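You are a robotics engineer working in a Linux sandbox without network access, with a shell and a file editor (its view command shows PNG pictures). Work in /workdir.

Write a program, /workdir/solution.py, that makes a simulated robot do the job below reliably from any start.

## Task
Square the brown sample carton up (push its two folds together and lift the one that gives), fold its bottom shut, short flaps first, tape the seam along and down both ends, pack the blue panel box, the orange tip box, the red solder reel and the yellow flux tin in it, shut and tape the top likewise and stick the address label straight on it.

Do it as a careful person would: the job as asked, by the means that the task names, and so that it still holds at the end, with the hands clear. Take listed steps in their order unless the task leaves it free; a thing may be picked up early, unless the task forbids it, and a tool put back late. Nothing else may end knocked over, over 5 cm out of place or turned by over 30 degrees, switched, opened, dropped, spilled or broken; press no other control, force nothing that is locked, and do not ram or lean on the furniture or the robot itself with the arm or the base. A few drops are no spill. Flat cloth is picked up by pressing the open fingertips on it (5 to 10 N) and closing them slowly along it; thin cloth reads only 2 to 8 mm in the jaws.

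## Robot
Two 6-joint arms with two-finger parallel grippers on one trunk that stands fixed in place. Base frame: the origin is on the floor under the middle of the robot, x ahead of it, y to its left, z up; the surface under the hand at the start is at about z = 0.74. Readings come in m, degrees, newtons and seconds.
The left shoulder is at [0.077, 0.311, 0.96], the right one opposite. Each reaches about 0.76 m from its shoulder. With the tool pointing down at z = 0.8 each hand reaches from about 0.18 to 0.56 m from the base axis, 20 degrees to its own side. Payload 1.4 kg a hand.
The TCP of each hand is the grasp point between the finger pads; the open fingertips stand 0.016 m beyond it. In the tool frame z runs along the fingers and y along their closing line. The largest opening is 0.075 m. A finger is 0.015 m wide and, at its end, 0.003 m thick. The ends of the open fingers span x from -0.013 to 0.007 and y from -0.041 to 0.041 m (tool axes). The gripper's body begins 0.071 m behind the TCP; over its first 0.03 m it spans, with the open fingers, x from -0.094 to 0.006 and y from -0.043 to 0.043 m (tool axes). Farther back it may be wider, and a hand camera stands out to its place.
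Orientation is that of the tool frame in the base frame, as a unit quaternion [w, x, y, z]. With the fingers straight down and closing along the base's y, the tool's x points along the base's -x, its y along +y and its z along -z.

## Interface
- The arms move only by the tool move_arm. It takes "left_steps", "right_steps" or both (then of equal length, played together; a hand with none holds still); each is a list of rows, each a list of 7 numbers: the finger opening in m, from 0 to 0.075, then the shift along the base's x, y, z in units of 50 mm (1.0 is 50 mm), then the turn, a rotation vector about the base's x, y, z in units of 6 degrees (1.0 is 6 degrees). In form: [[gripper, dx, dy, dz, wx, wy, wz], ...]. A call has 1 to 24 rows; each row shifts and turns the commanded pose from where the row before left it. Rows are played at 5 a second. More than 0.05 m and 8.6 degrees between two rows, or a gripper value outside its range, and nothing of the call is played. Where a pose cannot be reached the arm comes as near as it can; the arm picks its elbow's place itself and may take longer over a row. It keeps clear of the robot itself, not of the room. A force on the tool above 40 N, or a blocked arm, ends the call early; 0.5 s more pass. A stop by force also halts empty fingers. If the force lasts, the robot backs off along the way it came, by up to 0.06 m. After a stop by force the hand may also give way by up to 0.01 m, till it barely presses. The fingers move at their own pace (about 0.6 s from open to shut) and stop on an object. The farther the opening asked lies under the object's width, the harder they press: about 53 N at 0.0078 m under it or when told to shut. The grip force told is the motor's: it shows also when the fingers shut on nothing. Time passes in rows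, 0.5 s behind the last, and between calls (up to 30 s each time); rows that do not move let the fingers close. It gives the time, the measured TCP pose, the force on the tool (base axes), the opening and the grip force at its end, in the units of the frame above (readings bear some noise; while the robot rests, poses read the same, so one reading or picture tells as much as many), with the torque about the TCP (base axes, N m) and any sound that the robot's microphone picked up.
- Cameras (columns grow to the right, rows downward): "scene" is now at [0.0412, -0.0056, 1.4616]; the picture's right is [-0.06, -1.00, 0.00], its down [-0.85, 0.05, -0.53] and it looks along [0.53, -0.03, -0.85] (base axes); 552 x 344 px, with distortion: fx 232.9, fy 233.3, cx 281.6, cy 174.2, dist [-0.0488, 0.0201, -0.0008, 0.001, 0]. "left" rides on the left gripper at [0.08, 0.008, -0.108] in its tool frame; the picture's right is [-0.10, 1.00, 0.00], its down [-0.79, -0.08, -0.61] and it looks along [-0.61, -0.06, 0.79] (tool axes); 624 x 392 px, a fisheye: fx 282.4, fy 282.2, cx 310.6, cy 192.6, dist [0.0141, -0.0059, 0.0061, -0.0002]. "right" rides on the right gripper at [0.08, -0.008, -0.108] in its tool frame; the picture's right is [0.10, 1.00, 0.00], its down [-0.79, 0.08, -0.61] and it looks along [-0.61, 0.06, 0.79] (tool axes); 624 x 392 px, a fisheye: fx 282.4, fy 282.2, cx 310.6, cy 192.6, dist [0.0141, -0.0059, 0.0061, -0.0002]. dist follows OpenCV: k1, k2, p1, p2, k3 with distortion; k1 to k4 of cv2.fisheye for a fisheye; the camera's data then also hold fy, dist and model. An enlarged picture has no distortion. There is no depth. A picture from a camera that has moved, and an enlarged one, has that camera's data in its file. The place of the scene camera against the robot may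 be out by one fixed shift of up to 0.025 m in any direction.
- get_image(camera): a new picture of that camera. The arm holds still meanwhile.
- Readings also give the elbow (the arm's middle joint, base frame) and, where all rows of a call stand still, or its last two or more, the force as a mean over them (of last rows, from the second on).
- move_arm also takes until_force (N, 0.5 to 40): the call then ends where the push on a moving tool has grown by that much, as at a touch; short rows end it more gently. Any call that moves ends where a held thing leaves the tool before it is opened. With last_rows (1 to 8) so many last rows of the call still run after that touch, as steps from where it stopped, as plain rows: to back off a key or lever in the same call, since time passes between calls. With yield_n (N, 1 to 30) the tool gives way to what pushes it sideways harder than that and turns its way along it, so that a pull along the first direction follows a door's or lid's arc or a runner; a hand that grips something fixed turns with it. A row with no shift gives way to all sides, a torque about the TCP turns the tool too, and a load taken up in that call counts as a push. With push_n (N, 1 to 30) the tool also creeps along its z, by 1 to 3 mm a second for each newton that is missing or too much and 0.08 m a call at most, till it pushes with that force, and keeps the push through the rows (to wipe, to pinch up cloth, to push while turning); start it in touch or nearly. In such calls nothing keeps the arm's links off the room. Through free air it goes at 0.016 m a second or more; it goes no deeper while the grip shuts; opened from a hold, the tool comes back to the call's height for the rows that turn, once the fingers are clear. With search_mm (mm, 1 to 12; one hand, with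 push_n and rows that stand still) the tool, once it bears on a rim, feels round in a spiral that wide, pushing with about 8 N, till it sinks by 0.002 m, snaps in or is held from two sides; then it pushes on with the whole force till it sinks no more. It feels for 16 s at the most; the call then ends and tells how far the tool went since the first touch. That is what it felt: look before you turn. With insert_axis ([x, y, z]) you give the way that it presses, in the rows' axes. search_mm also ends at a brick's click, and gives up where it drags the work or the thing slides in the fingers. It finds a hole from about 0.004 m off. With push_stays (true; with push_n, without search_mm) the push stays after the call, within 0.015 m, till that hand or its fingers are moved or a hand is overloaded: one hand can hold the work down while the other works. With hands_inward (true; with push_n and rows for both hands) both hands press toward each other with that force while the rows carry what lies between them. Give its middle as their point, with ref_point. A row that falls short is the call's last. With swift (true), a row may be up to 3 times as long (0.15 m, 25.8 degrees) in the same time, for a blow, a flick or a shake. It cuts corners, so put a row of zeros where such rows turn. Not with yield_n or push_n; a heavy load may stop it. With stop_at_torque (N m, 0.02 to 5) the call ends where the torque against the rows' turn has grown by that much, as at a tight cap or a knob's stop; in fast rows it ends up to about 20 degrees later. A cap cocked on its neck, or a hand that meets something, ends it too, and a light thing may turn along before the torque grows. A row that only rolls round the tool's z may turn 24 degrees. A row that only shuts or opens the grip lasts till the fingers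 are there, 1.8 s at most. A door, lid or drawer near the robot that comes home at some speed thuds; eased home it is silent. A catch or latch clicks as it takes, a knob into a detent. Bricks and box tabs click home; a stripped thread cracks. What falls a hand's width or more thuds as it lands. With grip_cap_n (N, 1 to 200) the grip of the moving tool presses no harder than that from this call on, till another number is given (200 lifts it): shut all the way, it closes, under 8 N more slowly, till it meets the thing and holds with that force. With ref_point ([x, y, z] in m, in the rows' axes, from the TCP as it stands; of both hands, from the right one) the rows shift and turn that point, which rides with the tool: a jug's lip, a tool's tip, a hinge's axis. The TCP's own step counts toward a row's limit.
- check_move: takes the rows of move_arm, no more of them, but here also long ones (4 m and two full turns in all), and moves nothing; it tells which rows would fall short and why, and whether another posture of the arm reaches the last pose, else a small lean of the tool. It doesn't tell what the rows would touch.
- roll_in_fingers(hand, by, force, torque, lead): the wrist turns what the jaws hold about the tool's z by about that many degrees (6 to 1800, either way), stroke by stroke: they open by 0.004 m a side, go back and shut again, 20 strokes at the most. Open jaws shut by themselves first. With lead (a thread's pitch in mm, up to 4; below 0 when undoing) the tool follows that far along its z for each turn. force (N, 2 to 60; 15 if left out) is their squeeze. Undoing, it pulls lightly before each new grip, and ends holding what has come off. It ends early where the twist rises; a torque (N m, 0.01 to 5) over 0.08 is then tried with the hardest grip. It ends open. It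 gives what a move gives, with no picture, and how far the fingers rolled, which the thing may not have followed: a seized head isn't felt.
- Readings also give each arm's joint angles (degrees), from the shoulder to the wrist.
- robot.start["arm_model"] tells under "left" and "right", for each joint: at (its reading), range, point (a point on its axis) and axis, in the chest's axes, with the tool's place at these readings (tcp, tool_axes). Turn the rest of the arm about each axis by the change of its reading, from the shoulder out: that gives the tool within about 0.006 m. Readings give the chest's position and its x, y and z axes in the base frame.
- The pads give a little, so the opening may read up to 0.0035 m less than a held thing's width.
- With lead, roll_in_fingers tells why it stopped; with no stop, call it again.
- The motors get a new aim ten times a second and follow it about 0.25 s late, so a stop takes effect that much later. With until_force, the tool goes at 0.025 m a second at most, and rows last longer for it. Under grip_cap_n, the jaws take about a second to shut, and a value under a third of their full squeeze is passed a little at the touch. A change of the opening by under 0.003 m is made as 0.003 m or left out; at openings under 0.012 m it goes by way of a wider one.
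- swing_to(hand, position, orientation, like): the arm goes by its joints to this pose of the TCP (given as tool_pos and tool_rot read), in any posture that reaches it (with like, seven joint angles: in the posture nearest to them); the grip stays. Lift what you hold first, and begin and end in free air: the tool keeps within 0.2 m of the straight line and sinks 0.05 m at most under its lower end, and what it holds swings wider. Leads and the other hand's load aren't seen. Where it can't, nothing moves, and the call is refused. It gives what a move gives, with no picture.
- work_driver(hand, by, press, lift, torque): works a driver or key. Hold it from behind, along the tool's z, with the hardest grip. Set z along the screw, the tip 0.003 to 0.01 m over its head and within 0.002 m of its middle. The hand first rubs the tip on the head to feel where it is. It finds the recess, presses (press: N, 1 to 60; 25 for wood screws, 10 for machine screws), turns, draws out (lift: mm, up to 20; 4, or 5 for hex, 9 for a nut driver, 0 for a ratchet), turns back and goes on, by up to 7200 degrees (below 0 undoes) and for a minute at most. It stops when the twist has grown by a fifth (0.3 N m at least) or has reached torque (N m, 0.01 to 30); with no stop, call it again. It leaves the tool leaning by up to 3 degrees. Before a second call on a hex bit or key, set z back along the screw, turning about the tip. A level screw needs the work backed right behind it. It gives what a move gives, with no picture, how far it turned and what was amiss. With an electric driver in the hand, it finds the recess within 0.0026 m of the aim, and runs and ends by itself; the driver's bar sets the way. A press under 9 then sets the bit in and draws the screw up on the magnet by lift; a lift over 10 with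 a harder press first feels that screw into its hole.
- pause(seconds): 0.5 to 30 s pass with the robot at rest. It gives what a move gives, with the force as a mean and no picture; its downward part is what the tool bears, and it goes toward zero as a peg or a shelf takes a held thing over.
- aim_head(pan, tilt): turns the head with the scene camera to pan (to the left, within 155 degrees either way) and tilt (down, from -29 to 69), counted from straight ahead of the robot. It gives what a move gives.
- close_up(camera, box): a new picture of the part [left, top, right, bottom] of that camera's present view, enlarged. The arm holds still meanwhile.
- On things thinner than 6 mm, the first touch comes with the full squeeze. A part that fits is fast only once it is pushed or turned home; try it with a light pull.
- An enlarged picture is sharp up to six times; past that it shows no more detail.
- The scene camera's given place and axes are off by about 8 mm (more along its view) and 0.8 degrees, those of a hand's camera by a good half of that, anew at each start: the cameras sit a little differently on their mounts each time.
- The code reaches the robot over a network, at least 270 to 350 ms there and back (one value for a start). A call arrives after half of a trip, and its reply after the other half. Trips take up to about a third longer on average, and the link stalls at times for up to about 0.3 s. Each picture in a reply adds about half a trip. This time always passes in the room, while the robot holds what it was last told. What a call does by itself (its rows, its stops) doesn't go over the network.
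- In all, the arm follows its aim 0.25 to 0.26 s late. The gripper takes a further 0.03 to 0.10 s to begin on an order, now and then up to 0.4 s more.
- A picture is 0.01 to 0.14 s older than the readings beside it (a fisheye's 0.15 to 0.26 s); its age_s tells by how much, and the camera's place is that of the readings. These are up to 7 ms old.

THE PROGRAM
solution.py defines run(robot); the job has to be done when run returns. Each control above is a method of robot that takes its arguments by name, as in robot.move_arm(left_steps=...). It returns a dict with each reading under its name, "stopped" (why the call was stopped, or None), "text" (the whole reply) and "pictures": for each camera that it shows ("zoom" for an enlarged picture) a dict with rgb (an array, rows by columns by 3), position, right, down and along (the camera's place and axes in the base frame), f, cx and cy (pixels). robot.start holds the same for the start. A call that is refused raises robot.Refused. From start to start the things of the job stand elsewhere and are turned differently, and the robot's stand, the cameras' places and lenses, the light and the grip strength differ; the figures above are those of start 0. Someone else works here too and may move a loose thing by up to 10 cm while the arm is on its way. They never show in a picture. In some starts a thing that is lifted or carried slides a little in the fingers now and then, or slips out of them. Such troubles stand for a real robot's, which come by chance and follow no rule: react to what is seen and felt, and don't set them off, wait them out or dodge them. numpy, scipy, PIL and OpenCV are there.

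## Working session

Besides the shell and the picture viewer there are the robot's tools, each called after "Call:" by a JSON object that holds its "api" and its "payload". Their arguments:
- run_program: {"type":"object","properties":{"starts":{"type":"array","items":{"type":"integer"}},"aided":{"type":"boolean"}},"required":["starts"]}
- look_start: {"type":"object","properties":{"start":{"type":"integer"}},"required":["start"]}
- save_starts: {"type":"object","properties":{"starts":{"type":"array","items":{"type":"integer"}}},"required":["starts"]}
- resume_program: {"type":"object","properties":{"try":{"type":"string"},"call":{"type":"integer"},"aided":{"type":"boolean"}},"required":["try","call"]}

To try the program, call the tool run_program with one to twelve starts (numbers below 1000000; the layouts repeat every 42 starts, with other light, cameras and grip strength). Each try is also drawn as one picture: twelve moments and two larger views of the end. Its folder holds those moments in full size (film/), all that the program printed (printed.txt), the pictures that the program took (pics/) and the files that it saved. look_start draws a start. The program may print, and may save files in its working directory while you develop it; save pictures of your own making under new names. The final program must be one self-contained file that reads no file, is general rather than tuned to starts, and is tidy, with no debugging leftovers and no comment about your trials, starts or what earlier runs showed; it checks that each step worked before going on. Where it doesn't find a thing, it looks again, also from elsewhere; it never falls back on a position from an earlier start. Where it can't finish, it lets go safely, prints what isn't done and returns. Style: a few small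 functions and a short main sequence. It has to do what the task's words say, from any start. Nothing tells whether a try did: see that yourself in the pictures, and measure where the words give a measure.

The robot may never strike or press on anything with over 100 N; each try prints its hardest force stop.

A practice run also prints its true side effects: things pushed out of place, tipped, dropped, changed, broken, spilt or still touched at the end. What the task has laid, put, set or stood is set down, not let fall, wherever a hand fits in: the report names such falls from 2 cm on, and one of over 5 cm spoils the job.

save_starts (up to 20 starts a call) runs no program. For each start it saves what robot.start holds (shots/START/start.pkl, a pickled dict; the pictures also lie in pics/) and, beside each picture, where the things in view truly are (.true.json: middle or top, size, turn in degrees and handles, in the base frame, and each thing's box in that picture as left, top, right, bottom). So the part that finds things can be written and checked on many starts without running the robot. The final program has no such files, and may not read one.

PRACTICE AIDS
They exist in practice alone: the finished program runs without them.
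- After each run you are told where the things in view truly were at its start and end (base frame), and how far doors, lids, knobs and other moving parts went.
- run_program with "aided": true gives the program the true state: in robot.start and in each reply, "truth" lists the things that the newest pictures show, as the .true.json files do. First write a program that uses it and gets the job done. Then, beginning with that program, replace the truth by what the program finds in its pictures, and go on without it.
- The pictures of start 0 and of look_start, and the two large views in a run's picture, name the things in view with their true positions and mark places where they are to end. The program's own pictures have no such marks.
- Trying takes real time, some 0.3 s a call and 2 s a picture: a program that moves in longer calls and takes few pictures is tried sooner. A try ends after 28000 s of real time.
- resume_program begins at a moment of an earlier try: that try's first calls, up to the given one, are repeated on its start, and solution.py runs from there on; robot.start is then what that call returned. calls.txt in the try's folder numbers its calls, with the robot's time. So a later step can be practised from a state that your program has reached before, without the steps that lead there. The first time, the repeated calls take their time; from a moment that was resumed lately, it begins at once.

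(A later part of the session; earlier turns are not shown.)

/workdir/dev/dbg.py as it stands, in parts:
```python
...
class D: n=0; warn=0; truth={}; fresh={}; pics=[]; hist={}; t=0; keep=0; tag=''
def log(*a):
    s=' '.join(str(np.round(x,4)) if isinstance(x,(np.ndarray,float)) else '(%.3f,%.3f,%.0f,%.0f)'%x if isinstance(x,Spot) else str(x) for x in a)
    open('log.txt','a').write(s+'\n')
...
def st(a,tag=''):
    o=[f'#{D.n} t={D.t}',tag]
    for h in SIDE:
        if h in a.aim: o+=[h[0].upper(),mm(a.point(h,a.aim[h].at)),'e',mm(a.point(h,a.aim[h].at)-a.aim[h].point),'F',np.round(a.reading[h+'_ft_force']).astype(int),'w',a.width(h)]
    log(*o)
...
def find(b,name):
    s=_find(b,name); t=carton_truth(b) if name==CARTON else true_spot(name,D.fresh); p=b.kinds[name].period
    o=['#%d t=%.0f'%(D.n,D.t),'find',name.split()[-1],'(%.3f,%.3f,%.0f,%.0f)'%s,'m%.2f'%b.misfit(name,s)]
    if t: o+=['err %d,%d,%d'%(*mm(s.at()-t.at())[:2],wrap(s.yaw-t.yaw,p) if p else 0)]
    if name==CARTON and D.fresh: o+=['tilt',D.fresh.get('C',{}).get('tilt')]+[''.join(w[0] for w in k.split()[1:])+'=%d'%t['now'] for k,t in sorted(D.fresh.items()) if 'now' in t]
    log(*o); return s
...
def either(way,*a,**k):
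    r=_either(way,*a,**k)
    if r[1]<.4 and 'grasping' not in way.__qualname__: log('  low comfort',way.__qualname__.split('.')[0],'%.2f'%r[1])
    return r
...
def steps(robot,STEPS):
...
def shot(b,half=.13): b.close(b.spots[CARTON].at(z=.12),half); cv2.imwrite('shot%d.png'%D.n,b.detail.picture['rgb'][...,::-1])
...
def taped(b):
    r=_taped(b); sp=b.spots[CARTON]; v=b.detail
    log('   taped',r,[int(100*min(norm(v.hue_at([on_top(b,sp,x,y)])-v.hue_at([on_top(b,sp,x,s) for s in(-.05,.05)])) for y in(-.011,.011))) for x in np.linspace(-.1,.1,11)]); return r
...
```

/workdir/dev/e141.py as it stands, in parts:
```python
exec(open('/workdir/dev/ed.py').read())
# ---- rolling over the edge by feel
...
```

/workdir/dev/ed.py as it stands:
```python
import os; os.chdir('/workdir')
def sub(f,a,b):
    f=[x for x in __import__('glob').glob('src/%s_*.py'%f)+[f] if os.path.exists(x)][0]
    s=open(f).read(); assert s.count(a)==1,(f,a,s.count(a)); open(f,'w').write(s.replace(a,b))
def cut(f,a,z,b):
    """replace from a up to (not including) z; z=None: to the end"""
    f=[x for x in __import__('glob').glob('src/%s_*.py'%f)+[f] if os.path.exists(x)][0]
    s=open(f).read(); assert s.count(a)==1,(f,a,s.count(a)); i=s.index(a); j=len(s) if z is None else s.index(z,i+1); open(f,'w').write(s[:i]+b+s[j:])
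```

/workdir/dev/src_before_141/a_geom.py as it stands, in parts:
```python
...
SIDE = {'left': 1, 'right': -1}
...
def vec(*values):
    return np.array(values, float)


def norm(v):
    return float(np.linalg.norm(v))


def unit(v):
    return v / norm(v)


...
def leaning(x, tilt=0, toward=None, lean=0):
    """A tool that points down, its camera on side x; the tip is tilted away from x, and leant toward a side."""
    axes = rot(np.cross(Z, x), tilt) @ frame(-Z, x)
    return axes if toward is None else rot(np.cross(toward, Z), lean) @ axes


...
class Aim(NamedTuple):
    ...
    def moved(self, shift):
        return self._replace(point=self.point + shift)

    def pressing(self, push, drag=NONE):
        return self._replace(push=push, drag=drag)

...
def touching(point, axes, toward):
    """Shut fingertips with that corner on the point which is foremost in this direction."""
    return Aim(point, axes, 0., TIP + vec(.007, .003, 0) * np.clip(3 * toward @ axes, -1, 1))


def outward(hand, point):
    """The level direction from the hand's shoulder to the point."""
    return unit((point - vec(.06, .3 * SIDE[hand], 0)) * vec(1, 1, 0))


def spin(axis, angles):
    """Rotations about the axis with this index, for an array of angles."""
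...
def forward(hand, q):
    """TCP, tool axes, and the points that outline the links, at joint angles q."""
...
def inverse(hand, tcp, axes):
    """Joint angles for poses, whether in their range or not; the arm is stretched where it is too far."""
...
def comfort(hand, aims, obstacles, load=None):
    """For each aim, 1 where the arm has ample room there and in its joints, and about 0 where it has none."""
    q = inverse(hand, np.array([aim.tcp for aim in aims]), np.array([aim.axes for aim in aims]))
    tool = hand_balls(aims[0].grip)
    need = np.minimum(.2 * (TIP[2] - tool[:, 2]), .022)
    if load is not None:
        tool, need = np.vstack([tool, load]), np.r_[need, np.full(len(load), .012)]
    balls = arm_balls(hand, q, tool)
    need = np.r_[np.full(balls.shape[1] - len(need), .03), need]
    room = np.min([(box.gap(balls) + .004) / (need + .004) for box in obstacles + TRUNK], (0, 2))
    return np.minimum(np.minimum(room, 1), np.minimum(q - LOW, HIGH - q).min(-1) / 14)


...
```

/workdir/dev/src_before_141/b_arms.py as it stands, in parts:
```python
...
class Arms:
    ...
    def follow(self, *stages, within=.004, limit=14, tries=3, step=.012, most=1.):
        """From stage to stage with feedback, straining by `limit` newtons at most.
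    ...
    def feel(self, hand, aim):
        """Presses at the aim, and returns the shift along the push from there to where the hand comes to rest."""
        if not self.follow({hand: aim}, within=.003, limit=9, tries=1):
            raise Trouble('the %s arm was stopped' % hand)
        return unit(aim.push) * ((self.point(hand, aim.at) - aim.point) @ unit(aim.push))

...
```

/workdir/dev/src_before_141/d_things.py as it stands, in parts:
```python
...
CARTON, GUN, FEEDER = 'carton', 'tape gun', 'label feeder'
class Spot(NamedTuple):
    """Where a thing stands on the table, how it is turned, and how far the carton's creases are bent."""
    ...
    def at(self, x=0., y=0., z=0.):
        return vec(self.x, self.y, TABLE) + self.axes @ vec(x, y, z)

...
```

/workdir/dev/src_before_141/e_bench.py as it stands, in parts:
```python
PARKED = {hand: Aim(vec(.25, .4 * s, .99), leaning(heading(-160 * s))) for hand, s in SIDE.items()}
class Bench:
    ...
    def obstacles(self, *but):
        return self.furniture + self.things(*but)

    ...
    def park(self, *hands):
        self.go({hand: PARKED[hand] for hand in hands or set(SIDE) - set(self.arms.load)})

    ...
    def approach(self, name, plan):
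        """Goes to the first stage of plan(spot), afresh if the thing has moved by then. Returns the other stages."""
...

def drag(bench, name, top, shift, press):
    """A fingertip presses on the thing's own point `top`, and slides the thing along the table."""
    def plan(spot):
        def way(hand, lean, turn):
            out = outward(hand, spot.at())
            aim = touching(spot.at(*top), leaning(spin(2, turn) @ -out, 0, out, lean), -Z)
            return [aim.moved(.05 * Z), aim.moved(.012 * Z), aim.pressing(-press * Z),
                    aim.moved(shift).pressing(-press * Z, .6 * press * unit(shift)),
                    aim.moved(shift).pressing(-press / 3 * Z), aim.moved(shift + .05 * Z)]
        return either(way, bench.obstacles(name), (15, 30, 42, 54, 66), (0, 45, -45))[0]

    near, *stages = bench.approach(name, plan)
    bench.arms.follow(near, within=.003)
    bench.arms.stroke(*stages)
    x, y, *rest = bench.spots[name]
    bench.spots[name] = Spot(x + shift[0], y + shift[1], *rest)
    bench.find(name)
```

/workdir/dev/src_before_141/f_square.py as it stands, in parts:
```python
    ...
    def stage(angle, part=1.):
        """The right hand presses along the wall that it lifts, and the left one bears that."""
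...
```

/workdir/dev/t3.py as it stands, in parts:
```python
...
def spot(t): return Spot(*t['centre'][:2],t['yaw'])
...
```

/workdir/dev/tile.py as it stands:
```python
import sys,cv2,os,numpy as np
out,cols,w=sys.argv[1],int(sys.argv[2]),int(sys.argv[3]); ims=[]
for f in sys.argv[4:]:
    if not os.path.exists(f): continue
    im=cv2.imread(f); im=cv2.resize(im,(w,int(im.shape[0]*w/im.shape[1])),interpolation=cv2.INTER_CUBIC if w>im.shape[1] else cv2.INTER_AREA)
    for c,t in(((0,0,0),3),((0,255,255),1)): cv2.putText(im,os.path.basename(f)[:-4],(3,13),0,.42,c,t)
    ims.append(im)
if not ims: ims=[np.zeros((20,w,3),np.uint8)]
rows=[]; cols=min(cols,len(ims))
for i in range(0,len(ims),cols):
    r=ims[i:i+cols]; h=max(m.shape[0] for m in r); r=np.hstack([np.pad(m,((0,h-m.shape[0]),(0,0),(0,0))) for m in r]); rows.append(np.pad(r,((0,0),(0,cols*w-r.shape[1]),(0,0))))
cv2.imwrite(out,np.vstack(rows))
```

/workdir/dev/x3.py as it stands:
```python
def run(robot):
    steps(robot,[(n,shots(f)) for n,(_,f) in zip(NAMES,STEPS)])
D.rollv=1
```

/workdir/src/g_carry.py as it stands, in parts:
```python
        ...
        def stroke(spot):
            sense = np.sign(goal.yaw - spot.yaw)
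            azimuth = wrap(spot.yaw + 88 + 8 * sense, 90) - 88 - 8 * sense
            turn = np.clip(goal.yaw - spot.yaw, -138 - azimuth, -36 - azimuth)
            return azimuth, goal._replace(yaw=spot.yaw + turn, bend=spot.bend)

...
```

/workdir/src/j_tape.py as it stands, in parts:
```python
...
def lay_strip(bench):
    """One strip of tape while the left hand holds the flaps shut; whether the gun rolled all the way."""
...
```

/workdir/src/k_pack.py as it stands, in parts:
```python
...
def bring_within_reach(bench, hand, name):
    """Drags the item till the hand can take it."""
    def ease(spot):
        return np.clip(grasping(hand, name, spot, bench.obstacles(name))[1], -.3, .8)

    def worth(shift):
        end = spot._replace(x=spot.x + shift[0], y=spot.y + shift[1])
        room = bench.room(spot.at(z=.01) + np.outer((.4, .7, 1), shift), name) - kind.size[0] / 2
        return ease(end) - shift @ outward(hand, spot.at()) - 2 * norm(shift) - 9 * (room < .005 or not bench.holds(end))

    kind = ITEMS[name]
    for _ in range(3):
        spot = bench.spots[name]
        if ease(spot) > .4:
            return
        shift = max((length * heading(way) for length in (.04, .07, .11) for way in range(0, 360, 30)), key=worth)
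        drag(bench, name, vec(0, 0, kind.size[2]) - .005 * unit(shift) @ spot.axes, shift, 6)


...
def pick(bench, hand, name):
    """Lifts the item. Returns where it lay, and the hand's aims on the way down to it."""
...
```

Call:
{"api": "resume_program", "payload": {"try": "140_start45", "call": 460, "aided": true}}

```text
start 45: the program ran to its end; ended at 1073 s after 73 calls; force stops 0; side effects: none; picture: runs/142_start45/film.png
truly, at the start (base frame, m): blue panel box middle [0.69, 0.201, 0.759], turned 168.0 degrees; brown sample carton inside top [0.418, 0.1, 0.818], turned -90.0 degrees; orange tip box middle [0.687, -0.369, 0.752], turned -111.0 degrees; red solder reel middle [0.642, 0.086, 0.756], turned 136.0 degrees; yellow flux tin middle [0.596, -0.426, 0.755], turned 62.0 degrees; address label middle [0.398, 0.335, 0.815], turned -90.0 degrees; brown sample carton left bottom flap middle [0.378, 0.135, 0.748], turned to 0.0 degrees (shut 90.0, open 0.0); brown sample carton front bottom flap middle [0.374, 0.1, 0.742], turned to 0.0 degrees (shut 90.0, open 0.0); brown sample carton left wall middle [0.46, 0.135, 0.748], turned to 2.0 degrees (shut 90.0, open 0.0); label feeder middle [0.431, 0.335, 0.777], turned -90.0 degrees; brown sample carton back bottom flap middle [0.374, -0.05, 0.751], turned to 0.0 degrees (shut 90.0, open 0.0); brown sample carton left top flap middle [0.542, 0.135, 0.748], turned to 0.0 degrees (shut 90.0, open 0.0); brown sample carton front top flap middle [0.546, 0.1, 0.742], turned to 0.0 degrees (shut 90.0, open 0.0); brown sample carton right bottom flap middle [0.378, -0.085, 0.744], turned to -0.0 degrees (shut 90.0, open 0.0); brown sample carton back wall middle [0.46,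 -0.05, 0.751], turned to 178.0 degrees (shut 90.0, open 0.0); red tape gun middle [0.469, -0.256, 0.769], turned 10.0 degrees
truly, at the end (base frame, m): brown sample carton middle [0.309, -0.024, 0.79], turned 92.0 degrees; blue panel box middle [0.708, 0.272, 0.759], turned 164.0 degrees; brown sample carton inside top [0.386, -0.021, 0.748], turned 92.0 degrees; orange tip box middle [0.687, -0.369, 0.752], turned -111.0 degrees; red solder reel middle [0.642, 0.086, 0.756], turned 136.0 degrees; yellow flux tin middle [0.596, -0.426, 0.755], turned 62.0 degrees; address label middle [0.398, 0.335, 0.815], turned -90.0 degrees; label feeder middle [0.431, 0.335, 0.777], turned -90.0 degrees; red tape gun middle [0.331, -0.478, 0.769], turned 40.0 degrees; brown sample carton left top flap middle [0.391, -0.158, 0.862], turned to -44.3 degrees (shut 90.0, open 0.0); leaflet middle [0.859, 0.005, 0.873], turned -90.0 degrees; brown sample carton right top flap middle [0.381, 0.119, 0.861], turned to -44.9 degrees (shut 90.0, open 0.0); brown sample carton right wall middle [0.383, 0.092, 0.79], turned to 88.8 degrees (shut 90.0, open 0.0); brown sample carton back top flap middle [0.463, -0.016, 0.877], turned to -0.4 degrees (shut 90.0, open 0.0); brown sample carton back wall middle [0.463, -0.016, 0.79], turned to 91.2 degrees (shut 90.0, open 0.0); brown sample carton left wall middle [0.39, -0.132, 0.79], turned to 88.8 degrees (shut 90.0, open 0.0)
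truly, parts that move: brown sample carton left bottom flap turns from 90 (shut) to 0 (open) degrees: 0 at the start, 0 to 89.7 on the way, 89.7 at the end; brown sample carton front bottom flap turns from 90 (shut) to 0 (open) degrees: 0 at the start, 0 to 0 on the way, 0 at the end; brown sample carton left wall turns from 90 (shut) to 0 (open) degrees: 2 at the start, 2 to 88.8 on the way, 88.8 at the end; brown sample carton back bottom flap turns from 90 (shut) to 0 (open) degrees: 0 at the start, 0 to 0 on the way, 0 at the end; brown sample carton left top flap turns from 90 (shut) to 0 (open) degrees: 0 at the start, -44.3 to 0 on the way, -44.3 at the end; brown sample carton front top flap turns from 90 (shut) to 0 (open) degrees: 0 at the start, 0 to 0.4 on the way, 0.4 at the end; brown sample carton right bottom flap turns from 90 (shut) to 0 (open) degrees: -0 at the start, -0 to 89.7 on the way, 89.7 at the end; brown sample carton back wall turns from 90 (shut) to 0 (open) degrees: 178 at the start, 91.2 to 178 on the way, 91.2 at the end
```

```bash
cd /workdir; cat runs/142_start45/log.txt | sed -E 's/ +/ /g' | cut -c1-120 | grep -E 'try|find|!'
```

```text
#427 t=0 find box (0.726,0.275,-15,0) m0.10 err 1,4,1
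try 54 45 6
 ! 431 move_arm ['stopped in row 6 (left hand): the arm was blocked (hand on something outside)']
#435 t=958 find box (0.726,0.275,-15,0) m0.10 err 1,4,1
try 54 80 6
 ! 440 move_arm ['stopped in row 6 (left hand): the arm was blocked (hand on something outside)']
#444 t=974 find box (0.722,0.275,-15,0) m0.12 err 1,4,1
try 62 -80 6
 ! 450 move_arm ['stopped in row 5 (left hand): the arm was blocked (hand on something outside)']
#461 t=1004 find box (0.720,0.276,-16,0) m0.10 err 2,4,1
try 48 45 6
 ! 466 move_arm ['stopped in row 6 (left hand): the arm was blocked (hand on something outside)']
#470 t=1023 find box (0.718,0.276,-15,0) m0.10 err 1,4,1
try 54 0 6
 ! 476 move_arm ['stopped in row 5 (left hand): the arm was blocked (hand on something outside)']
#480 t=1039 find box (0.719,0.276,-16,0) m0.09 err 2,4,1
try 42 0 6
#490 t=1056 find box (0.709,0.276,-15,0) m0.10 err 1,4,1
try 48 -45 6
#499 t=1072 find box (0.710,0.277,-15,0) m0.05 err 2,5,0
```

```bash
cd /workdir; cat runs/142_start45/log.txt | sed -E 's/ +/ /g' | cut -c1-120 | head -40; grep -n -A3 -E '^(46[3-5]|47[0-1]) ' runs/140_start45/calls.txt | head -12; python3 dev/tile.py view/t.png 3 480 runs/142_start45/h*.png
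```

```text
#427 t=0 find box (0.726,0.275,-15,0) m0.10 err 1,4,1
try 54 45 6
 [-2 -1 -2] [3 1 5]
 ! 431 move_arm ['stopped in row 6 (left hand): the arm was blocked (hand on something outside)']
 [-16 -3 5] [0 0 0]
 [-21 0 -1] [-1 1 3]
 [-26 2 35] [-1 -1 -1]
#435 t=958 find box (0.726,0.275,-15,0) m0.10 err 1,4,1
try 54 80 6
 [-5 1 -2] [-3 0 8]
 ! 440 move_arm ['stopped in row 6 (left hand): the arm was blocked (hand on something outside)']
 [-14 0 7] [1 0 0]
 [-19 1 0] [1 0 3]
 [-29 2 33] [ 1 0 -2]
#444 t=974 find box (0.722,0.275,-15,0) m0.12 err 1,4,1
try 62 -80 6
 [-2 1 -2] [-1 1 6]
 ! 450 move_arm ['stopped in row 5 (left hand): the arm was blocked (hand on something outside)']
 [-14 3 7] [0 0 0]
 [-18 0 -1] [-4 1 4]
 [-25 2 34] [3 1 1]
 no match blue panel box
#461 t=1004 find box (0.720,0.276,-16,0) m0.10 err 2,4,1
try 48 45 6
 [-1 1 -2] [-3 0 6]
 ! 466 move_arm ['stopped in row 6 (left hand): the arm was blocked (hand on something outside)']
 [-18 -3 5] [1 0 0]
 [-22 2 -1] [ 0 -1 4]
 [-30 3 32] [ 6 0 -1]
#470 t=1023 find box (0.718,0.276,-15,0) m0.10 err 1,4,1
try 54 0 6
 [-2 0 -1] [ 0 -1 7]
 ! 476 move_arm ['stopped in row 5 (left hand): the arm was blocked (hand on something outside)']
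 [-12 0 6] [ 0 -1 0]
 [-18 1 0] [-3 0 4]
 [-25 1 34] [ 0 0 -1]
#480 t=1039 find box (0.719,0.276,-16,0) m0.09 err 2,4,1
try 42 0 6
 [-6 2 -2] [-5 0 8]
 [-17 2 -3] [7 0 7]
463:463 948.8 s move_arm
464:464 954.4 s move_arm
465:465 957.8 s move_arm
466-466 958.1 s close_up
467-467 960.6 s move_arm
468-468 960.9 s close_up
--
470:470 968.4 s move_arm
471:471 971.9 s move_arm
472-472 972.2 s close_up
473-473 974.7 s move_arm
474-474 975.0 s close_up
```

```bash
cd /workdir; cat > dev/e143.py <<'E'
exec(open('/workdir/dev/ed.py').read())
cut('e','def drag(bench',"    x, y, *rest = bench.spots[name]",'''def drag(bench, name, top, shift, press):
    """A fingertip presses on the thing's own point `top`, and slides the thing along the table."""
    def plan(spot):
        def way(hand, lean, turn, nearer):              # leant by over 45 degrees, the finger slips
            out = outward(hand, spot.at())
            aim = touching(spot.at(*top) - nearer * out, leaning(spin(2, turn) @ -out, 0, out, lean), -Z)
            return [aim.moved(.05 * Z), aim.moved(.012 * Z), aim.pressing(-press * Z),
                    aim.moved(shift).pressing(-press * Z, .6 * press * unit(shift)),
                    aim.moved(shift).pressing(-press / 3 * Z), aim.moved(shift + .05 * Z)]
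        return either(way, bench.obstacles(name), (15, 30, 41), (0, 45, -45, 80, -80), (0, .01, .02))[0]

    near, *stages = bench.approach(name, plan)
    (hand, touch), = stages[0].items()
    bench.arms.follow(near, within=.003)
    error = bench.arms.feel(hand, touch)
    bench.arms.stroke(*({hand: stage[hand].moved(error)} for stage in stages))
''')
sub('k',"shift, 6)","shift, 4)")
E
python3 dev/e143.py; cat > dev/y1.py <<'E'
def trial(b):
    a=b.arms; a.sent={h:(PARKED[h].tcp,PARKED[h].axes,0.) for h in SIDE}; a.aim=dict(PARKED)
    name='blue panel box'; b.spots[name]=Spot(.726,.275,-16); b.find(name); b.spots[CARTON]=b.spots[CARTON]._replace(bend=-45); b.find(CARTON)
    drag(b,name,vec(-.02,0,.038),.045*X,4); b.park()
    D.verbose=1; _bw(b,'left',name); D.verbose=0
    pick(b,'left',name); st(a)
_bw=bring_within_reach
def run(robot): steps(robot,[('over',0),('pack',trial)])
E
dev/res "140_start45:over" dev/y1.py
```

```text
runs/140_start45 over call 426
03:37:02
```

Call:
{"api": "resume_program", "payload": {"try": "140_start45", "call": 460, "aided": true}}

```text
start 45: the program ran to its end; ended at 1343 s after 230 calls; force stops 0; side effects: none; picture: runs/143_start45/film.png
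truly, at the start (base frame, m): blue panel box middle [0.69, 0.201, 0.759], turned 168.0 degrees; brown sample carton inside top [0.418, 0.1, 0.818], turned -90.0 degrees; orange tip box middle [0.687, -0.369, 0.752], turned -111.0 degrees; red solder reel middle [0.642, 0.086, 0.756], turned 136.0 degrees; yellow flux tin middle [0.596, -0.426, 0.755], turned 62.0 degrees; address label middle [0.398, 0.335, 0.815], turned -90.0 degrees; brown sample carton left bottom flap middle [0.378, 0.135, 0.748], turned to 0.0 degrees (shut 90.0, open 0.0); brown sample carton front bottom flap middle [0.374, 0.1, 0.742], turned to 0.0 degrees (shut 90.0, open 0.0); brown sample carton left wall middle [0.46, 0.135, 0.748], turned to 2.0 degrees (shut 90.0, open 0.0); label feeder middle [0.431, 0.335, 0.777], turned -90.0 degrees; brown sample carton back bottom flap middle [0.374, -0.05, 0.751], turned to 0.0 degrees (shut 90.0, open 0.0); brown sample carton left top flap middle [0.542, 0.135, 0.748], turned to 0.0 degrees (shut 90.0, open 0.0); brown sample carton front top flap middle [0.546, 0.1, 0.742], turned to 0.0 degrees (shut 90.0, open 0.0); brown sample carton right bottom flap middle [0.378, -0.085, 0.744], turned to -0.0 degrees (shut 90.0, open 0.0); brown sample carton back wall middle [0.46, -0.05, 0.751], turned to 178.0 degrees (shut 90.0, open 0.0); red tape gun middle [0.469, -0.256, 0.769], turned 10.0 degrees
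truly, at the end (base frame, m): brown sample carton middle [0.309, -0.024, 0.79], turned 92.0 degrees; blue panel box middle [0.777, 0.271, 0.759], turned 163.0 degrees; brown sample carton inside top [0.386, -0.021, 0.748], turned 92.0 degrees; orange tip box middle [0.687, -0.369, 0.752], turned -111.0 degrees; red solder reel middle [0.642, 0.086, 0.756], turned 136.0 degrees; yellow flux tin middle [0.596, -0.426, 0.755], turned 62.0 degrees; address label middle [0.398, 0.335, 0.815], turned -90.0 degrees; label feeder middle [0.431, 0.335, 0.777], turned -90.0 degrees; brown sample carton right top flap middle [0.381, 0.119, 0.861], turned to -44.9 degrees (shut 90.0, open 0.0); red tape gun middle [0.331, -0.478, 0.769], turned 40.0 degrees; brown sample carton right wall middle [0.383, 0.092, 0.79], turned to 88.8 degrees (shut 90.0, open 0.0); brown sample carton right bottom flap middle [0.384, 0.054, 0.746], turned to 89.7 degrees (shut 90.0, open 0.0); brown sample carton left top flap middle [0.391, -0.158, 0.862], turned to -44.3 degrees (shut 90.0, open 0.0); brown sample carton back wall middle [0.463, -0.016, 0.79], turned to 91.2 degrees (shut 90.0, open 0.0); brown sample carton back top flap middle [0.463, -0.016, 0.877], turned to -0.4 degrees (shut 90.0, open 0.0); brown sample carton back bottom flap middle [0.425, -0.017, 0.742], turned to 89.9 degrees (shut 90.0, open 0.0)
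truly, parts that move: brown sample carton left bottom flap turns from 90 (shut) to 0 (open) degrees: 0 at the start, 0 to 89.7 on the way, 89.7 at the end; brown sample carton front bottom flap turns from 90 (shut) to 0 (open) degrees: 0 at the start, 0 to 0 on the way, 0 at the end; brown sample carton left wall turns from 90 (shut) to 0 (open) degrees: 2 at the start, 2 to 88.8 on the way, 88.8 at the end; brown sample carton back bottom flap turns from 90 (shut) to 0 (open) degrees: 0 at the start, 0 to 89.9 on the way, 89.9 at the end; brown sample carton left top flap turns from 90 (shut) to 0 (open) degrees: 0 at the start, -44.3 to 0 on the way, -44.3 at the end; brown sample carton front top flap turns from 90 (shut) to 0 (open) degrees: 0 at the start, 0 to 0.4 on the way, 0.4 at the end; brown sample carton right bottom flap turns from 90 (shut) to 0 (open) degrees: -0 at the start, -0 to 89.7 on the way, 89.7 at the end; brown sample carton back wall turns from 90 (shut) to 0 (open) degrees: 178 at the start, 91.2 to 178 on the way, 91.2 at the end
```

```bash
cd /workdir; cat runs/143_start45/log.txt | sed -E 's/ +/ /g' | cut -c1-120; cat > dev/y2.py <<'E'
D.rollv=1
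def one(b):
    log(lay_strip(b)); taped(b); shot(b)
def run(robot): steps(robot,[('long',0),('tape',one)])
E
dev/res "132_start19:long" dev/y2.py
```

```text
#427 t=0 find box (0.726,0.275,-15,0) m0.10 err 1,4,1
#428 t=0 find carton (0.384,-0.020,-87,-43) m0.01 err -2,0,0 tilt 90 ftf=0 lbf=89 ltf=-44 lw=88 rtf=-44 rw=88
#430 t=947 find box (0.726,0.275,-15,0) m0.11 err 1,4,1
#434 t=955 find box (0.778,0.275,-16,0) m0.10 err 1,4,1
 low comfort drag -0.16
#438 t=966 find box (0.778,0.276,-15,0) m0.10 err 1,5,2
#439 L [-186 5 -38] [-5 1 0] w0
#440 L [-198 5 -50] [-3 0 5] w0
#441 L [-198 6 -50] [-1 -1 5] w0
#442 L [-198 5 -39] [ 3 1 11] w0
#443 L [-138 -23 -48] [ 1 -2 3] w0
#444 t=976 find box (0.779,0.275,-15,0) m0.11 err 2,4,2
 low comfort drag -0.16
#446 t=979 find box (0.779,0.275,-15,0) m0.09 err 2,4,1
#447 L [-187 6 -38] [-3 0 1] w0
#448 L [-198 5 -50] [8 0 4] w0
#449 L [-198 6 -50] [2 0 4] w0
#450 L [-198 5 -39] [4 0 9] w0
#451 L [-141 -18 -49] [ 7 -2 2] w0
#452 t=990 find box (0.778,0.275,-15,0) m0.10 err 1,4,1
 low comfort drag -0.16
#454 t=992 find box (0.779,0.276,-17,0) m0.09 err 2,5,0
#455 L [-187 6 -38] [-5 0 1] w0
#456 L [-197 6 -50] [-4 0 5] w0
#457 L [-197 7 -50] [0 0 5] w0
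#458 L [-197 7 -39] [ 3 0 11] w0
#459 L [-117 -4 -25] [-4 -1 -1] w0
#460 t=1003 find box (0.779,0.275,-16,0) m0.09 err 2,4,1
#463 t=1009 find box (0.779,0.275,-15,0) m0.09 err 2,4,1
 low comfort drag -0.16
#465 t=1015 find box (0.779,0.275,-15,0) m0.10 err 2,4,1
#471 t=1026 find box (0.779,0.275,-16,0) m0.09 err 2,4,1
 low comfort drag -0.16
#473 t=1028 find box (0.779,0.276,-16,0) m0.09 err 2,5,1
#480 t=1041 find box (0.778,0.275,-16,0) m0.10 err 1,4,1
 low comfort drag -0.16
#482 t=1044 find box (0.778,0.276,-17,0) m0.09 err 1,5,0
#488 t=1054 find box (0.779,0.275,-16,0) m0.09 err 2,4,1
 no match blue panel box
#499 t=1070 find box (0.779,0.275,-15,0) m0.09 err 2,4,1
 low comfort drag -0.16
#501 t=1076 find box (0.779,0.275,-15,0) m0.10 err 2,4,1
#507 t=1086 find box (0.779,0.275,-16,0) m0.09 err 2,4,1
 low comfort drag -0.16
#509 t=1088 find box (0.779,0.276,-16,0) m0.10 err 2,5,1
#515 t=1100 find box (0.780,0.275,-16,0) m0.09 err 3,4,1
 low comfort drag -0.16
#517 t=1102 find box (0.778,0.276,-16,0) m0.09 err 1,5,1
#523 t=1113 find box (0.780,0.275,-16,0) m0.06 err 3,4,1
 hand sees blue [-6 2] 0
#540 t=1141 find box (0.780,0.275,-16,0) m0.10 err 3,4,1
 low comfort drag -0.16
#542 t=1147 find box (0.778,0.276,-16,0) m0.09 err 1,5,1
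#548 t=1158 find box (0.779,0.275,-16,0) m0.09 err 2,4,1
 low comfort drag -0.16
#550 t=1160 find box (0.778,0.276,-16,0) m0.09 err 1,5,1
#556 t=1172 find box (0.779,0.275,-16,0) m0.09 err 2,4,1
 low comfort drag -0.16
#558 t=1174 find box (0.778,0.276,-16,0) m0.09 err 1,5,1
#564 t=1186 find box (0.779,0.275,-16,0) m0.09 err 2,4,1
 hand sees blue [-7 0] 0
#581 t=1214 find box (0.779,0.275,-15,0) m0.09 err 2,4,1
 low comfort drag -0.16
#583 t=1220 find box (0.779,0.275,-15,0) m0.10 err 2,4,1
#589 t=1231 find box (0.779,0.275,-16,0) m0.09 err 2,4,1
 low comfort drag -0.16
#591 t=1234 find box (0.779,0.276,-16,0) m0.09 err 2,5,1
#597 t=1244 find box (0.778,0.275,-16,0) m0.09 err 1,4,1
 low comfort drag -0.16
#599 t=1247 find box (0.778,0.276,-17,0) m0.09 err 1,5,0
#605 t=1257 find box (0.778,0.275,-16,0) m0.10 err 1,4,1
 hand sees blue [-5 1] 1
#622 t=1286 find box (0.779,0.275,-15,0) m0.10 err 2,4,1
 low comfort drag -0.16
#624 t=1292 find box (0.779,0.275,-15,0) m0.10 err 2,4,1
#631 t=1304 find box (0.779,0.275,-15,0) m0.10 err 2,4,1
 low comfort drag -0.16
#633 t=1307 find box (0.779,0.276,-17,0) m0.09 err 2,5,0
#639 t=1317 find box (0.779,0.275,-16,0) m0.09 err 2,4,1
 low comfort drag -0.16
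#641 t=1319 find box (0.779,0.276,-17,0) m0.09 err 2,5,0
#648 t=1332 find box (0.778,0.275,-16,0) m0.09 err 1,4,1
 no match blue panel box
Traceback (most recent call last):
 File "solution.py", line 2369, in steps
 D.tag=name; D.b=b; f(b); mark(b,name)
 ~^^^
 File "solution.py", line 2492, in trial
 pick(b,'left',name); st(a)
 ~~~~^^^^^^^^^^^^^^^
 File "solution.py", line 1936, in pick
 raise Trouble('the %s cannot be gripped' % name)
<run_path>.Trouble: the blue panel box cannot be gripped

real 245 sim 1343 calls 656
runs/132_start19 long call 250
03:41:45
```

Call:
{"api": "resume_program", "payload": {"try": "132_start19", "call": 250, "aided": true}}

```text
start 19: the program ran to its end; ended at 667 s after 83 calls; force stops 1, the hardest at 42 N; side effects: none; picture: runs/144_start19/film.png
truly, at the start (base frame, m): brown sample carton middle [0.315, 0.086, 0.742], turned -87.0 degrees; blue panel box middle [0.452, 0.382, 0.759], turned -2.0 degrees; brown sample carton inside top [0.273, 0.083, 0.818], turned -87.0 degrees; orange tip box middle [0.612, -0.425, 0.752], turned -87.0 degrees; red solder reel middle [0.562, 0.427, 0.756], turned -39.0 degrees; yellow flux tin middle [0.624, -0.252, 0.755], turned 19.0 degrees; address label middle [0.296, 0.338, 0.815], turned -98.0 degrees; brown sample carton back bottom flap middle [0.238, -0.069, 0.751], turned to 0.0 degrees (shut 90.0, open 0.0); brown sample carton back wall middle [0.324, -0.064, 0.751], turned to 178.0 degrees (shut 90.0, open 0.0); label feeder middle [0.329, 0.334, 0.777], turned -98.0 degrees; brown sample carton front bottom flap middle [0.229, 0.081, 0.742], turned to 0.0 degrees (shut 90.0, open 0.0); brown sample carton back top flap middle [0.41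, -0.058, 0.751], turned to 0.0 degrees (shut 90.0, open 0.0); brown sample carton left bottom flap middle [0.231, 0.116, 0.748], turned to 0.0 degrees (shut 90.0, open 0.0); brown sample carton left wall middle [0.313, 0.121, 0.748], turned to 2.0 degrees (shut 90.0, open 0.0); brown sample carton front top flap middle [0.401, 0.091, 0.742], turned to 0.0 degrees (shut 90.0, open 0.0); brown sample carton left top flap middle [0.395, 0.126, 0.748], turned to 0.0 degrees (shut 90.0, open 0.0)
truly, at the end (base frame, m): brown sample carton middle [0.34, -0.075, 0.864], turned -39.0 degrees; blue panel box middle [0.452, 0.382, 0.759], turned -2.0 degrees; brown sample carton inside top [0.388, -0.015, 0.906], turned -39.0 degrees; orange tip box middle [0.612, -0.425, 0.752], turned -87.0 degrees; red solder reel middle [0.562, 0.427, 0.756], turned -39.0 degrees; yellow flux tin middle [0.624, -0.252, 0.755], turned 19.0 degrees; address label middle [0.296, 0.338, 0.815], turned -98.0 degrees; red tape gun middle [0.232, -0.479, 0.769], turned 42.0 degrees; label feeder middle [0.329, 0.334, 0.777], turned -98.0 degrees; brown sample carton left wall middle [0.303, 0.054, 0.864], turned to 88.2 degrees (shut 90.0, open 0.0); brown sample carton left bottom flap middle [0.331, 0.03, 0.901], turned to 100.2 degrees (shut 90.0, open 0.0); brown sample carton front bottom flap middle [0.364, -0.045, 0.912], turned to 90.7 degrees (shut 90.0, open 0.0); brown sample carton left top flap middle [0.303, 0.054, 0.782], turned to 0.9 degrees (shut 90.0, open 0.0); brown sample carton right bottom flap middle [0.448, -0.062, 0.906], turned to 94.0 degrees (shut 90.0, open 0.0); brown sample carton front top flap middle [0.34, -0.074, 0.778], turned to 1.5 degrees (shut 90.0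, open 0.0); brown sample carton right wall middle [0.477, -0.086, 0.864], turned to 88.2 degrees (shut 90.0, open 0.0)
truly, parts that move: brown sample carton back bottom flap turns from 90 (shut) to 0 (open) degrees: 0 at the start, -3.7 to 90.5 on the way, 90.3 at the end; brown sample carton back wall turns from 90 (shut) to 0 (open) degrees: 178 at the start, 45 to 178 on the way, 91.8 at the end; brown sample carton front bottom flap turns from 90 (shut) to 0 (open) degrees: 0 at the start, -1.1 to 90.7 on the way, 90.7 at the end; brown sample carton back top flap turns from 90 (shut) to 0 (open) degrees: 0 at the start, -1.5 to 7.8 on the way, -0.5 at the end; brown sample carton left bottom flap turns from 90 (shut) to 0 (open) degrees: 0 at the start, 0 to 165.4 on the way, 100.2 at the end; brown sample carton left wall turns from 90 (shut) to 0 (open) degrees: 2 at the start, 2 to 135 on the way, 88.2 at the end; brown sample carton front top flap turns from 90 (shut) to 0 (open) degrees: 0 at the start, -4.9 to 4.7 on the way, 1.5 at the end; brown sample carton left top flap turns from 90 (shut) to 0 (open) degrees: 0 at the start, 0 to 1.7 on the way, 0.9 at the end
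```

```bash
cd /workdir; cat runs/144_start19/log.txt | sed -E 's/ +/ /g; s/ tilt .*//' | cut -c1-120; cat > dev/e145.py <<'E'
exec(open('/workdir/dev/ed.py').read())
sub('a',"    q = inverse(hand, np.array([aim.tcp for aim in aims]), np.array([aim.axes for aim in aims]))\n",
"    tcps = np.array([aim.tcp for aim in aims])\n    q = inverse(hand, tcps, np.array([aim.axes for aim in aims]))\n    short = np.linalg.norm(forward(hand, q)[0] - tcps, axis=1)\n")
sub('a',"HIGH - q).min(-1) / 14)\n","HIGH - q).min(-1) / 14) - short / .03\n")
E
python3 dev/e145.py
```

```text
#253 t=521 find carton (0.397,-0.029,-8,60) m0.02 err 4,-4,0
#259 t=536 find carton (0.390,-0.015,-38,60) m0.03 err 5,-4,0
#262 t=545 find gun (0.237,-0.478,42,0) m0.02 err -1,6,1
 handle seen [ 7 -4]
#272 t=564 find carton (0.390,-0.014,-38,59) m0.03 err 5,-3,1
#274 t=569 find carton (0.390,-0.014,-38,58) m0.02 err 5,-3,0
#285 t=584 find carton (0.403,-0.020,-38,90) m0.02 err 6,-2,0
#286 aim [190 0 10] at [181 -5 8] F [-2 -1 -5] 
#287 aim [190 0 10] at [186 0 10] F [ 1 0 -3] 
#288 aim [190 0 10] at [188 -2 8] F [-2 -1 -4] 
#289 aim [190 0 10] at [189 0 9] F [-1 -1 -4] 
 roller [-5 10] -1.0
#291 aim [150 5 -20] at [154 3 -22] F [ 5 4 -3] 
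#292 aim [150 5 -20] at [151 6 -21] F [ 5 4 -3] 
#293 aim [140 5 -55] at [141 5 -52] F [ 3 2 -3] 
#294 aim [140 5 -55] at [140 5 -53] F [ 1 0 -3] 
#295 aim [116 5 -55] at [115 3 -59] F [ 7 3 -3] 
#296 aim [115 5 -55] at [113 2 -58] F [ 4 -1 -4] 
#297 aim [113 5 -55] at [110 2 -57] F [ 6 1 -5] 
#298 aim [110 5 -55] at [110 3 -58] F [ 5 -2 -6] 
#299 aim [110 5 -45] at [110 3 -49] F [ 3 -3 -7] rip
#300 aim [110 5 -35] at [110 4 -37] F [10 3 -4] rip
#301 aim [110 5 -25] at [110 5 -24] F [ 6 0 -6] rip
#302 aim [110 5 -18] at [112 6 -18] F [ 4 -1 -6] 
#303 aim [110 5 -11] at [108 10 -3] F [ 3 -2 -4] 
#304 aim [110 5 -4] at [108 9 -1] F [ 5 2 -5] 
#305 aim [110 5 3] at [107 5 2] F [ 4 -1 -8] 
#306 aim [110 5 10] at [73 2 13] F [ 0 1 -3] 
#307 aim [73 5 18] at [72 3 16] F [ 1 0 -4] 
#308 aim [73 5 13] at [71 3 10] F [-1 -2 -2] 
#309 aim [73 5 10] at [72 3 5] F [-1 -1 -1] rip
#310 aim [73 5 5] at [75 7 4] F [0 1 2] 
#311 aim [57 5 4] at [69 8 3] F [3 2 3] 
#312 aim [41 5 3] at [49 7 4] F [3 2 2] rip
#313 aim [26 5 4] at [25 7 3] F [2 1 2] rip
#314 aim [10 5 3] at [12 6 3] F [1 1 2] 
#315 aim [-6 5 3] at [-8 7 3] F [1 1 3] rip
#316 aim [-22 5 3] at [-22 5 3] F [2 1 3] rip
#317 aim [-38 5 3] at [-36 5 3] F [2 2 2] rip
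 ! 318 move_arm ['heard: snap']
#328 t=655 find gun (0.232,-0.474,43,0) m0.02 err 0,5,1
#331 t=664 find carton (0.393,-0.018,-38,90) m0.03 err 3,-2,0
True
 taped True [0, 0, 0, 5, 38, 38, 38, 38, 38, 38, 42]
== tape call 333 t=664
real 180 sim 664 calls 333
```

```bash
cd /workdir; dev/mk dev/dbg.py dev/x3.py; python3 -c "import ast;ast.parse(open('solution.py').read())"
```

```text
03:52:00
```

Call:
{"api": "run_program", "payload": {"starts": [20,21,22,23,24,25,26,27,28,29,30,31], "aided": true}}

```text
start 20: the program ran to its end; ended at 1224 s after 630 calls; force stops 1, the hardest at 40 N; side effects: none; picture: runs/145_start20/film.png
truly, at the start (base frame, m): brown sample carton middle [0.405, 0.098, 0.742], turned -59.0 degrees; blue panel box middle [0.554, 0.306, 0.759], turned -171.0 degrees; brown sample carton inside top [0.369, 0.076, 0.818], turned -59.0 degrees; orange tip box middle [0.636, -0.157, 0.752], turned -66.0 degrees; red solder reel middle [0.451, 0.5, 0.756], turned 95.0 degrees; yellow flux tin middle [0.757, -0.253, 0.755], turned 17.0 degrees; address label middle [0.309, 0.368, 0.815], turned -112.0 degrees; label feeder middle [0.34, 0.356, 0.777], turned -112.0 degrees; brown sample carton front bottom flap middle [0.331, 0.053, 0.742], turned to 0.0 degrees (shut 90.0, open 0.0); brown sample carton left bottom flap middle [0.317, 0.085, 0.748], turned to 0.0 degrees (shut 90.0, open 0.0); brown sample carton back bottom flap middle [0.409, -0.075, 0.751], turned to 0.0 degrees (shut 90.0, open 0.0); brown sample carton left wall middle [0.387, 0.128, 0.748], turned to 2.0 degrees (shut 90.0, open 0.0); brown sample carton back wall middle [0.483, -0.031, 0.751], turned to 178.0 degrees (shut 90.0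, open 0.0); brown sample carton left top flap middle [0.458, 0.17, 0.748], turned to 0.0 degrees (shut 90.0, open 0.0); red tape gun middle [0.419, -0.256, 0.769], turned 10.0 degrees; brown sample carton front top flap middle [0.479, 0.142, 0.742], turned to 0.0 degrees (shut 90.0, open 0.0)
truly, at the end (base frame, m): brown sample carton middle [0.315, -0.029, 0.79], turned 87.0 degrees; blue panel box middle [0.429, -0.04, 0.765], turned 101.0 degrees; brown sample carton inside top [0.392, -0.033, 0.748], turned 87.0 degrees; orange tip box middle [0.61, -0.303, 0.752], turned -84.0 degrees; red solder reel middle [0.36, -0.096, 0.763], turned 2.0 degrees; yellow flux tin middle [0.73, -0.252, 0.763], turned 92.0 degrees; address label middle [0.309, 0.368, 0.815], turned -112.0 degrees; label feeder middle [0.34, 0.356, 0.777], turned -112.0 degrees; leaflet middle [0.795, 0.012, 0.873], turned -92.0 degrees; brown sample carton back wall middle [0.469, -0.03, 0.79], turned to 92.5 degrees (shut 90.0, open 0.0); brown sample carton left wall middle [0.387, -0.141, 0.79], turned to 87.5 degrees (shut 90.0, open 0.0); brown sample carton left top flap middle [0.387, -0.168, 0.861], turned to -45.1 degrees (shut 90.0, open 0.0); brown sample carton left bottom flap middle [0.387, -0.103, 0.745], turned to 89.7 degrees (shut 90.0, open 0.0); brown sample carton back top flap middle [0.469, -0.03, 0.876], turned to -0.3 degrees (shut 90.0, open 0.0); brown sample carton back bottom flap middle [0.431, -0.028, 0.742], turned to 90.0 degrees (shut 90.0, open 0.0); brown sample carton right top flap middle [0.397, 0.109, 0.861], turned to -45.2 degrees (shut 90.0, open 0.0)
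truly, parts that move: brown sample carton front bottom flap turns from 90 (shut) to 0 (open) degrees: 0 at the start, -0.8 to 90.4 on the way, 90 at the end; brown sample carton left bottom flap turns from 90 (shut) to 0 (open) degrees: 0 at the start, 0 to 153.9 on the way, 89.7 at the end; brown sample carton back bottom flap turns from 90 (shut) to 0 (open) degrees: 0 at the start, -7.1 to 90.5 on the way, 90 at the end; brown sample carton left wall turns from 90 (shut) to 0 (open) degrees: 2 at the start, 2 to 135 on the way, 87.5 at the end; brown sample carton back wall turns from 90 (shut) to 0 (open) degrees: 178 at the start, 45 to 178 on the way, 92.5 at the end; brown sample carton left top flap turns from 90 (shut) to 0 (open) degrees: 0 at the start, -77.6 to 0 on the way, -45.1 at the end; brown sample carton front top flap turns from 90 (shut) to 0 (open) degrees: 0 at the start, -0.6 to 1.7 on the way, 0.5 at the end; brown sample carton right bottom flap turns from 90 (shut) to 0 (open) degrees: -0 at the start, -0 to 157.4 on the way, 91.9 at the end

start 21: the program ran to its end; ended at 2209 s after 1127 calls; force stops 0; side effects: none; picture: runs/145_start21/film.png
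truly, at the start (base frame, m): blue panel box middle [0.639, -0.083, 0.759], turned 0.0 degrees; brown sample carton inside top [0.418, 0.0, 0.818], turned -90.0 degrees; orange tip box middle [0.607, -0.548, 0.752], turned -37.0 degrees; red solder reel middle [0.639, 0.355, 0.756], turned -171.0 degrees; yellow flux tin middle [0.676, -0.259, 0.755], turned -65.0 degrees; address label middle [0.398, 0.235, 0.815], turned -90.0 degrees; brown sample carton back bottom flap middle [0.374, -0.15, 0.751], turned to 0.0 degrees (shut 90.0, open 0.0); brown sample carton back wall middle [0.46, -0.15, 0.751], turned to 178.0 degrees (shut 90.0, open 0.0); brown sample carton front bottom flap middle [0.374, 0.0, 0.742], turned to 0.0 degrees (shut 90.0, open 0.0); brown sample carton back top flap middle [0.546, -0.15, 0.751], turned to 0.0 degrees (shut 90.0, open 0.0); red tape gun middle [0.469, -0.356, 0.769], turned 10.0 degrees; brown sample carton left bottom flap middle [0.378, 0.035, 0.748], turned to 0.0 degrees (shut 90.0, open 0.0); brown sample carton left wall middle [0.46, 0.035, 0.748], turned to 2.0 degrees (shut 90.0, open 0.0); label feeder middle [0.431, 0.235, 0.777], turned -90.0 degrees; brown sample carton front top flap middle [0.546, 0.0, 0.742], turned to 0.0 degrees (shut 90.0, open 0.0); brown sample carton left top flap middle [0.542, 0.035, 0.748], turned to 0.0 degrees (shut 90.0, open 0.0)
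truly, at the end (base frame, m): brown sample carton middle [0.44, 0.033, 0.79], turned -43.0 degrees; blue panel box middle [0.365, -0.039, 0.764], turned 138.0 degrees; brown sample carton inside top [0.388, -0.024, 0.748], turned -43.0 degrees; orange tip box middle [0.443, -0.026, 0.759], turned -47.0 degrees; red solder reel middle [0.354, 0.045, 0.763], turned -41.0 degrees; yellow flux tin middle [0.418, -0.08, 0.762], turned -121.0 degrees; address label middle [0.371, -0.049, 0.84], turned -134.0 degrees; red tape gun middle [0.465, -0.359, 0.769], turned 10.0 degrees; label feeder middle [0.431, 0.235, 0.777], turned -90.0 degrees; brown sample carton back wall middle [0.336, -0.08, 0.79], turned to 90.2 degrees (shut 90.0, open 0.0); brown sample carton back top flap middle [0.362, -0.052, 0.838], turned to 89.9 degrees (shut 90.0, open 0.0); brown sample carton left wall middle [0.306, 0.052, 0.79], turned to 89.8 degrees (shut 90.0, open 0.0); brown sample carton right top flap middle [0.442, -0.074, 0.834], turned to 89.8 degrees (shut 90.0, open 0.0); brown sample carton left top flap middle [0.334, 0.026, 0.834], turned to 89.8 degrees (shut 90.0, open 0.0); brown sample carton right wall middle [0.47, -0.1, 0.79], turned to 89.8 degrees (shut 90.0, open 0.0)
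truly, parts that move: brown sample carton back bottom flap turns from 90 (shut) to 0 (open) degrees: 0 at the start, -3.6 to 90.4 on the way, 90 at the end; brown sample carton back wall turns from 90 (shut) to 0 (open) degrees: 178 at the start, 45 to 178 on the way, 90.2 at the end; brown sample carton front bottom flap turns from 90 (shut) to 0 (open) degrees: 0 at the start, -0.1 to 90.4 on the way, 90 at the end; brown sample carton back top flap turns from 90 (shut) to 0 (open) degrees: 0 at the start, -1.3 to 90.3 on the way, 89.9 at the end; brown sample carton left bottom flap turns from 90 (shut) to 0 (open) degrees: 0 at the start, -0.4 to 149.7 on the way, 89.7 at the end; brown sample carton left wall turns from 90 (shut) to 0 (open) degrees: 2 at the start, 2 to 135 on the way, 89.8 at the end; brown sample carton front top flap turns from 90 (shut) to 0 (open) degrees: 0 at the start, -1 to 90.3 on the way, 90.1 at the end; brown sample carton left top flap turns from 90 (shut) to 0 (open) degrees: 0 at the start, -76 to 135.2 on the way, 89.8 at the end

start 22: the program ran to its end; ended at 1941 s after 1051 calls; force stops 0; side effects: none; picture: runs/145_start22/film.png
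truly, at the start (base frame, m): blue panel box middle [0.552, 0.21, 0.759], turned 64.0 degrees; brown sample carton inside top [0.406, -0.022, 0.818], turned -89.0 degrees; orange tip box middle [0.499, -0.538, 0.752], turned 5.0 degrees; red solder reel middle [0.367, 0.354, 0.756], turned -7.0 degrees; yellow flux tin middle [0.331, -0.549, 0.755], turned -51.0 degrees; address label middle [0.269, 0.211, 0.815], turned -105.0 degrees; label feeder middle [0.301, 0.203, 0.777], turned -105.0 degrees; brown sample carton left bottom flap middle [0.365, 0.013, 0.748], turned to 0.0 degrees (shut 90.0, open 0.0); brown sample carton front bottom flap middle [0.361, -0.023, 0.742], turned to 0.0 degrees (shut 90.0, open 0.0); brown sample carton left wall middle [0.447, 0.014, 0.748], turned to 2.0 degrees (shut 90.0, open 0.0); red tape gun middle [0.369, -0.356, 0.769], turned 10.0 degrees; brown sample carton back bottom flap middle [0.363, -0.172, 0.751], turned to 0.0 degrees (shut 90.0, open 0.0); brown sample carton left top flap middle [0.53, 0.015, 0.748], turned to 0.0 degrees (shut 90.0, open 0.0); brown sample carton front top flap middle [0.534, -0.021, 0.742], turned to 0.0 degrees (shut 90.0, open 0.0); brown sample carton right bottom flap middle [0.368, -0.208, 0.744], turned to -0.0 degrees (shut 90.0, open 0.0); brown sample carton back wall middle [0.45, -0.171, 0.751], turned to 178.0 degrees (shut 90.0, open 0.0)
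truly, at the end (base frame, m): brown sample carton middle [0.453, 0.014, 0.79], turned -35.0 degrees; blue panel box middle [0.382, -0.071, 0.765], turned 144.0 degrees; brown sample carton inside top [0.408, -0.049, 0.748], turned -35.0 degrees; orange tip box middle [0.461, -0.042, 0.759], turned -38.0 degrees; red solder reel middle [0.364, 0.001, 0.763], turned 125.0 degrees; yellow flux tin middle [0.44, -0.107, 0.762], turned -38.0 degrees; address label middle [0.387, -0.081, 0.84], turned -125.0 degrees; red tape gun middle [0.37, -0.359, 0.769], turned 9.0 degrees; label feeder middle [0.272, 0.203, 0.777], turned -102.0 degrees; brown sample carton back wall middle [0.365, -0.112, 0.79], turned to 90.7 degrees (shut 90.0, open 0.0); brown sample carton back top flap middle [0.387, -0.081, 0.838], turned to 89.5 degrees (shut 90.0, open 0.0); brown sample carton right top flap middle [0.469, -0.092, 0.834], turned to 89.7 degrees (shut 90.0, open 0.0); brown sample carton left wall middle [0.318, 0.016, 0.79], turned to 89.3 degrees (shut 90.0, open 0.0); brown sample carton back bottom flap middle [0.387, -0.081, 0.742], turned to 90.0 degrees (shut 90.0, open 0.0); brown sample carton right wall middle [0.5, -0.114, 0.79], turned to 89.3 degrees (shut 90.0, open 0.0); brown sample carton left top flap middle [0.349, -0.006, 0.834], turned to 89.7 degrees (shut 90.0, open 0.0)
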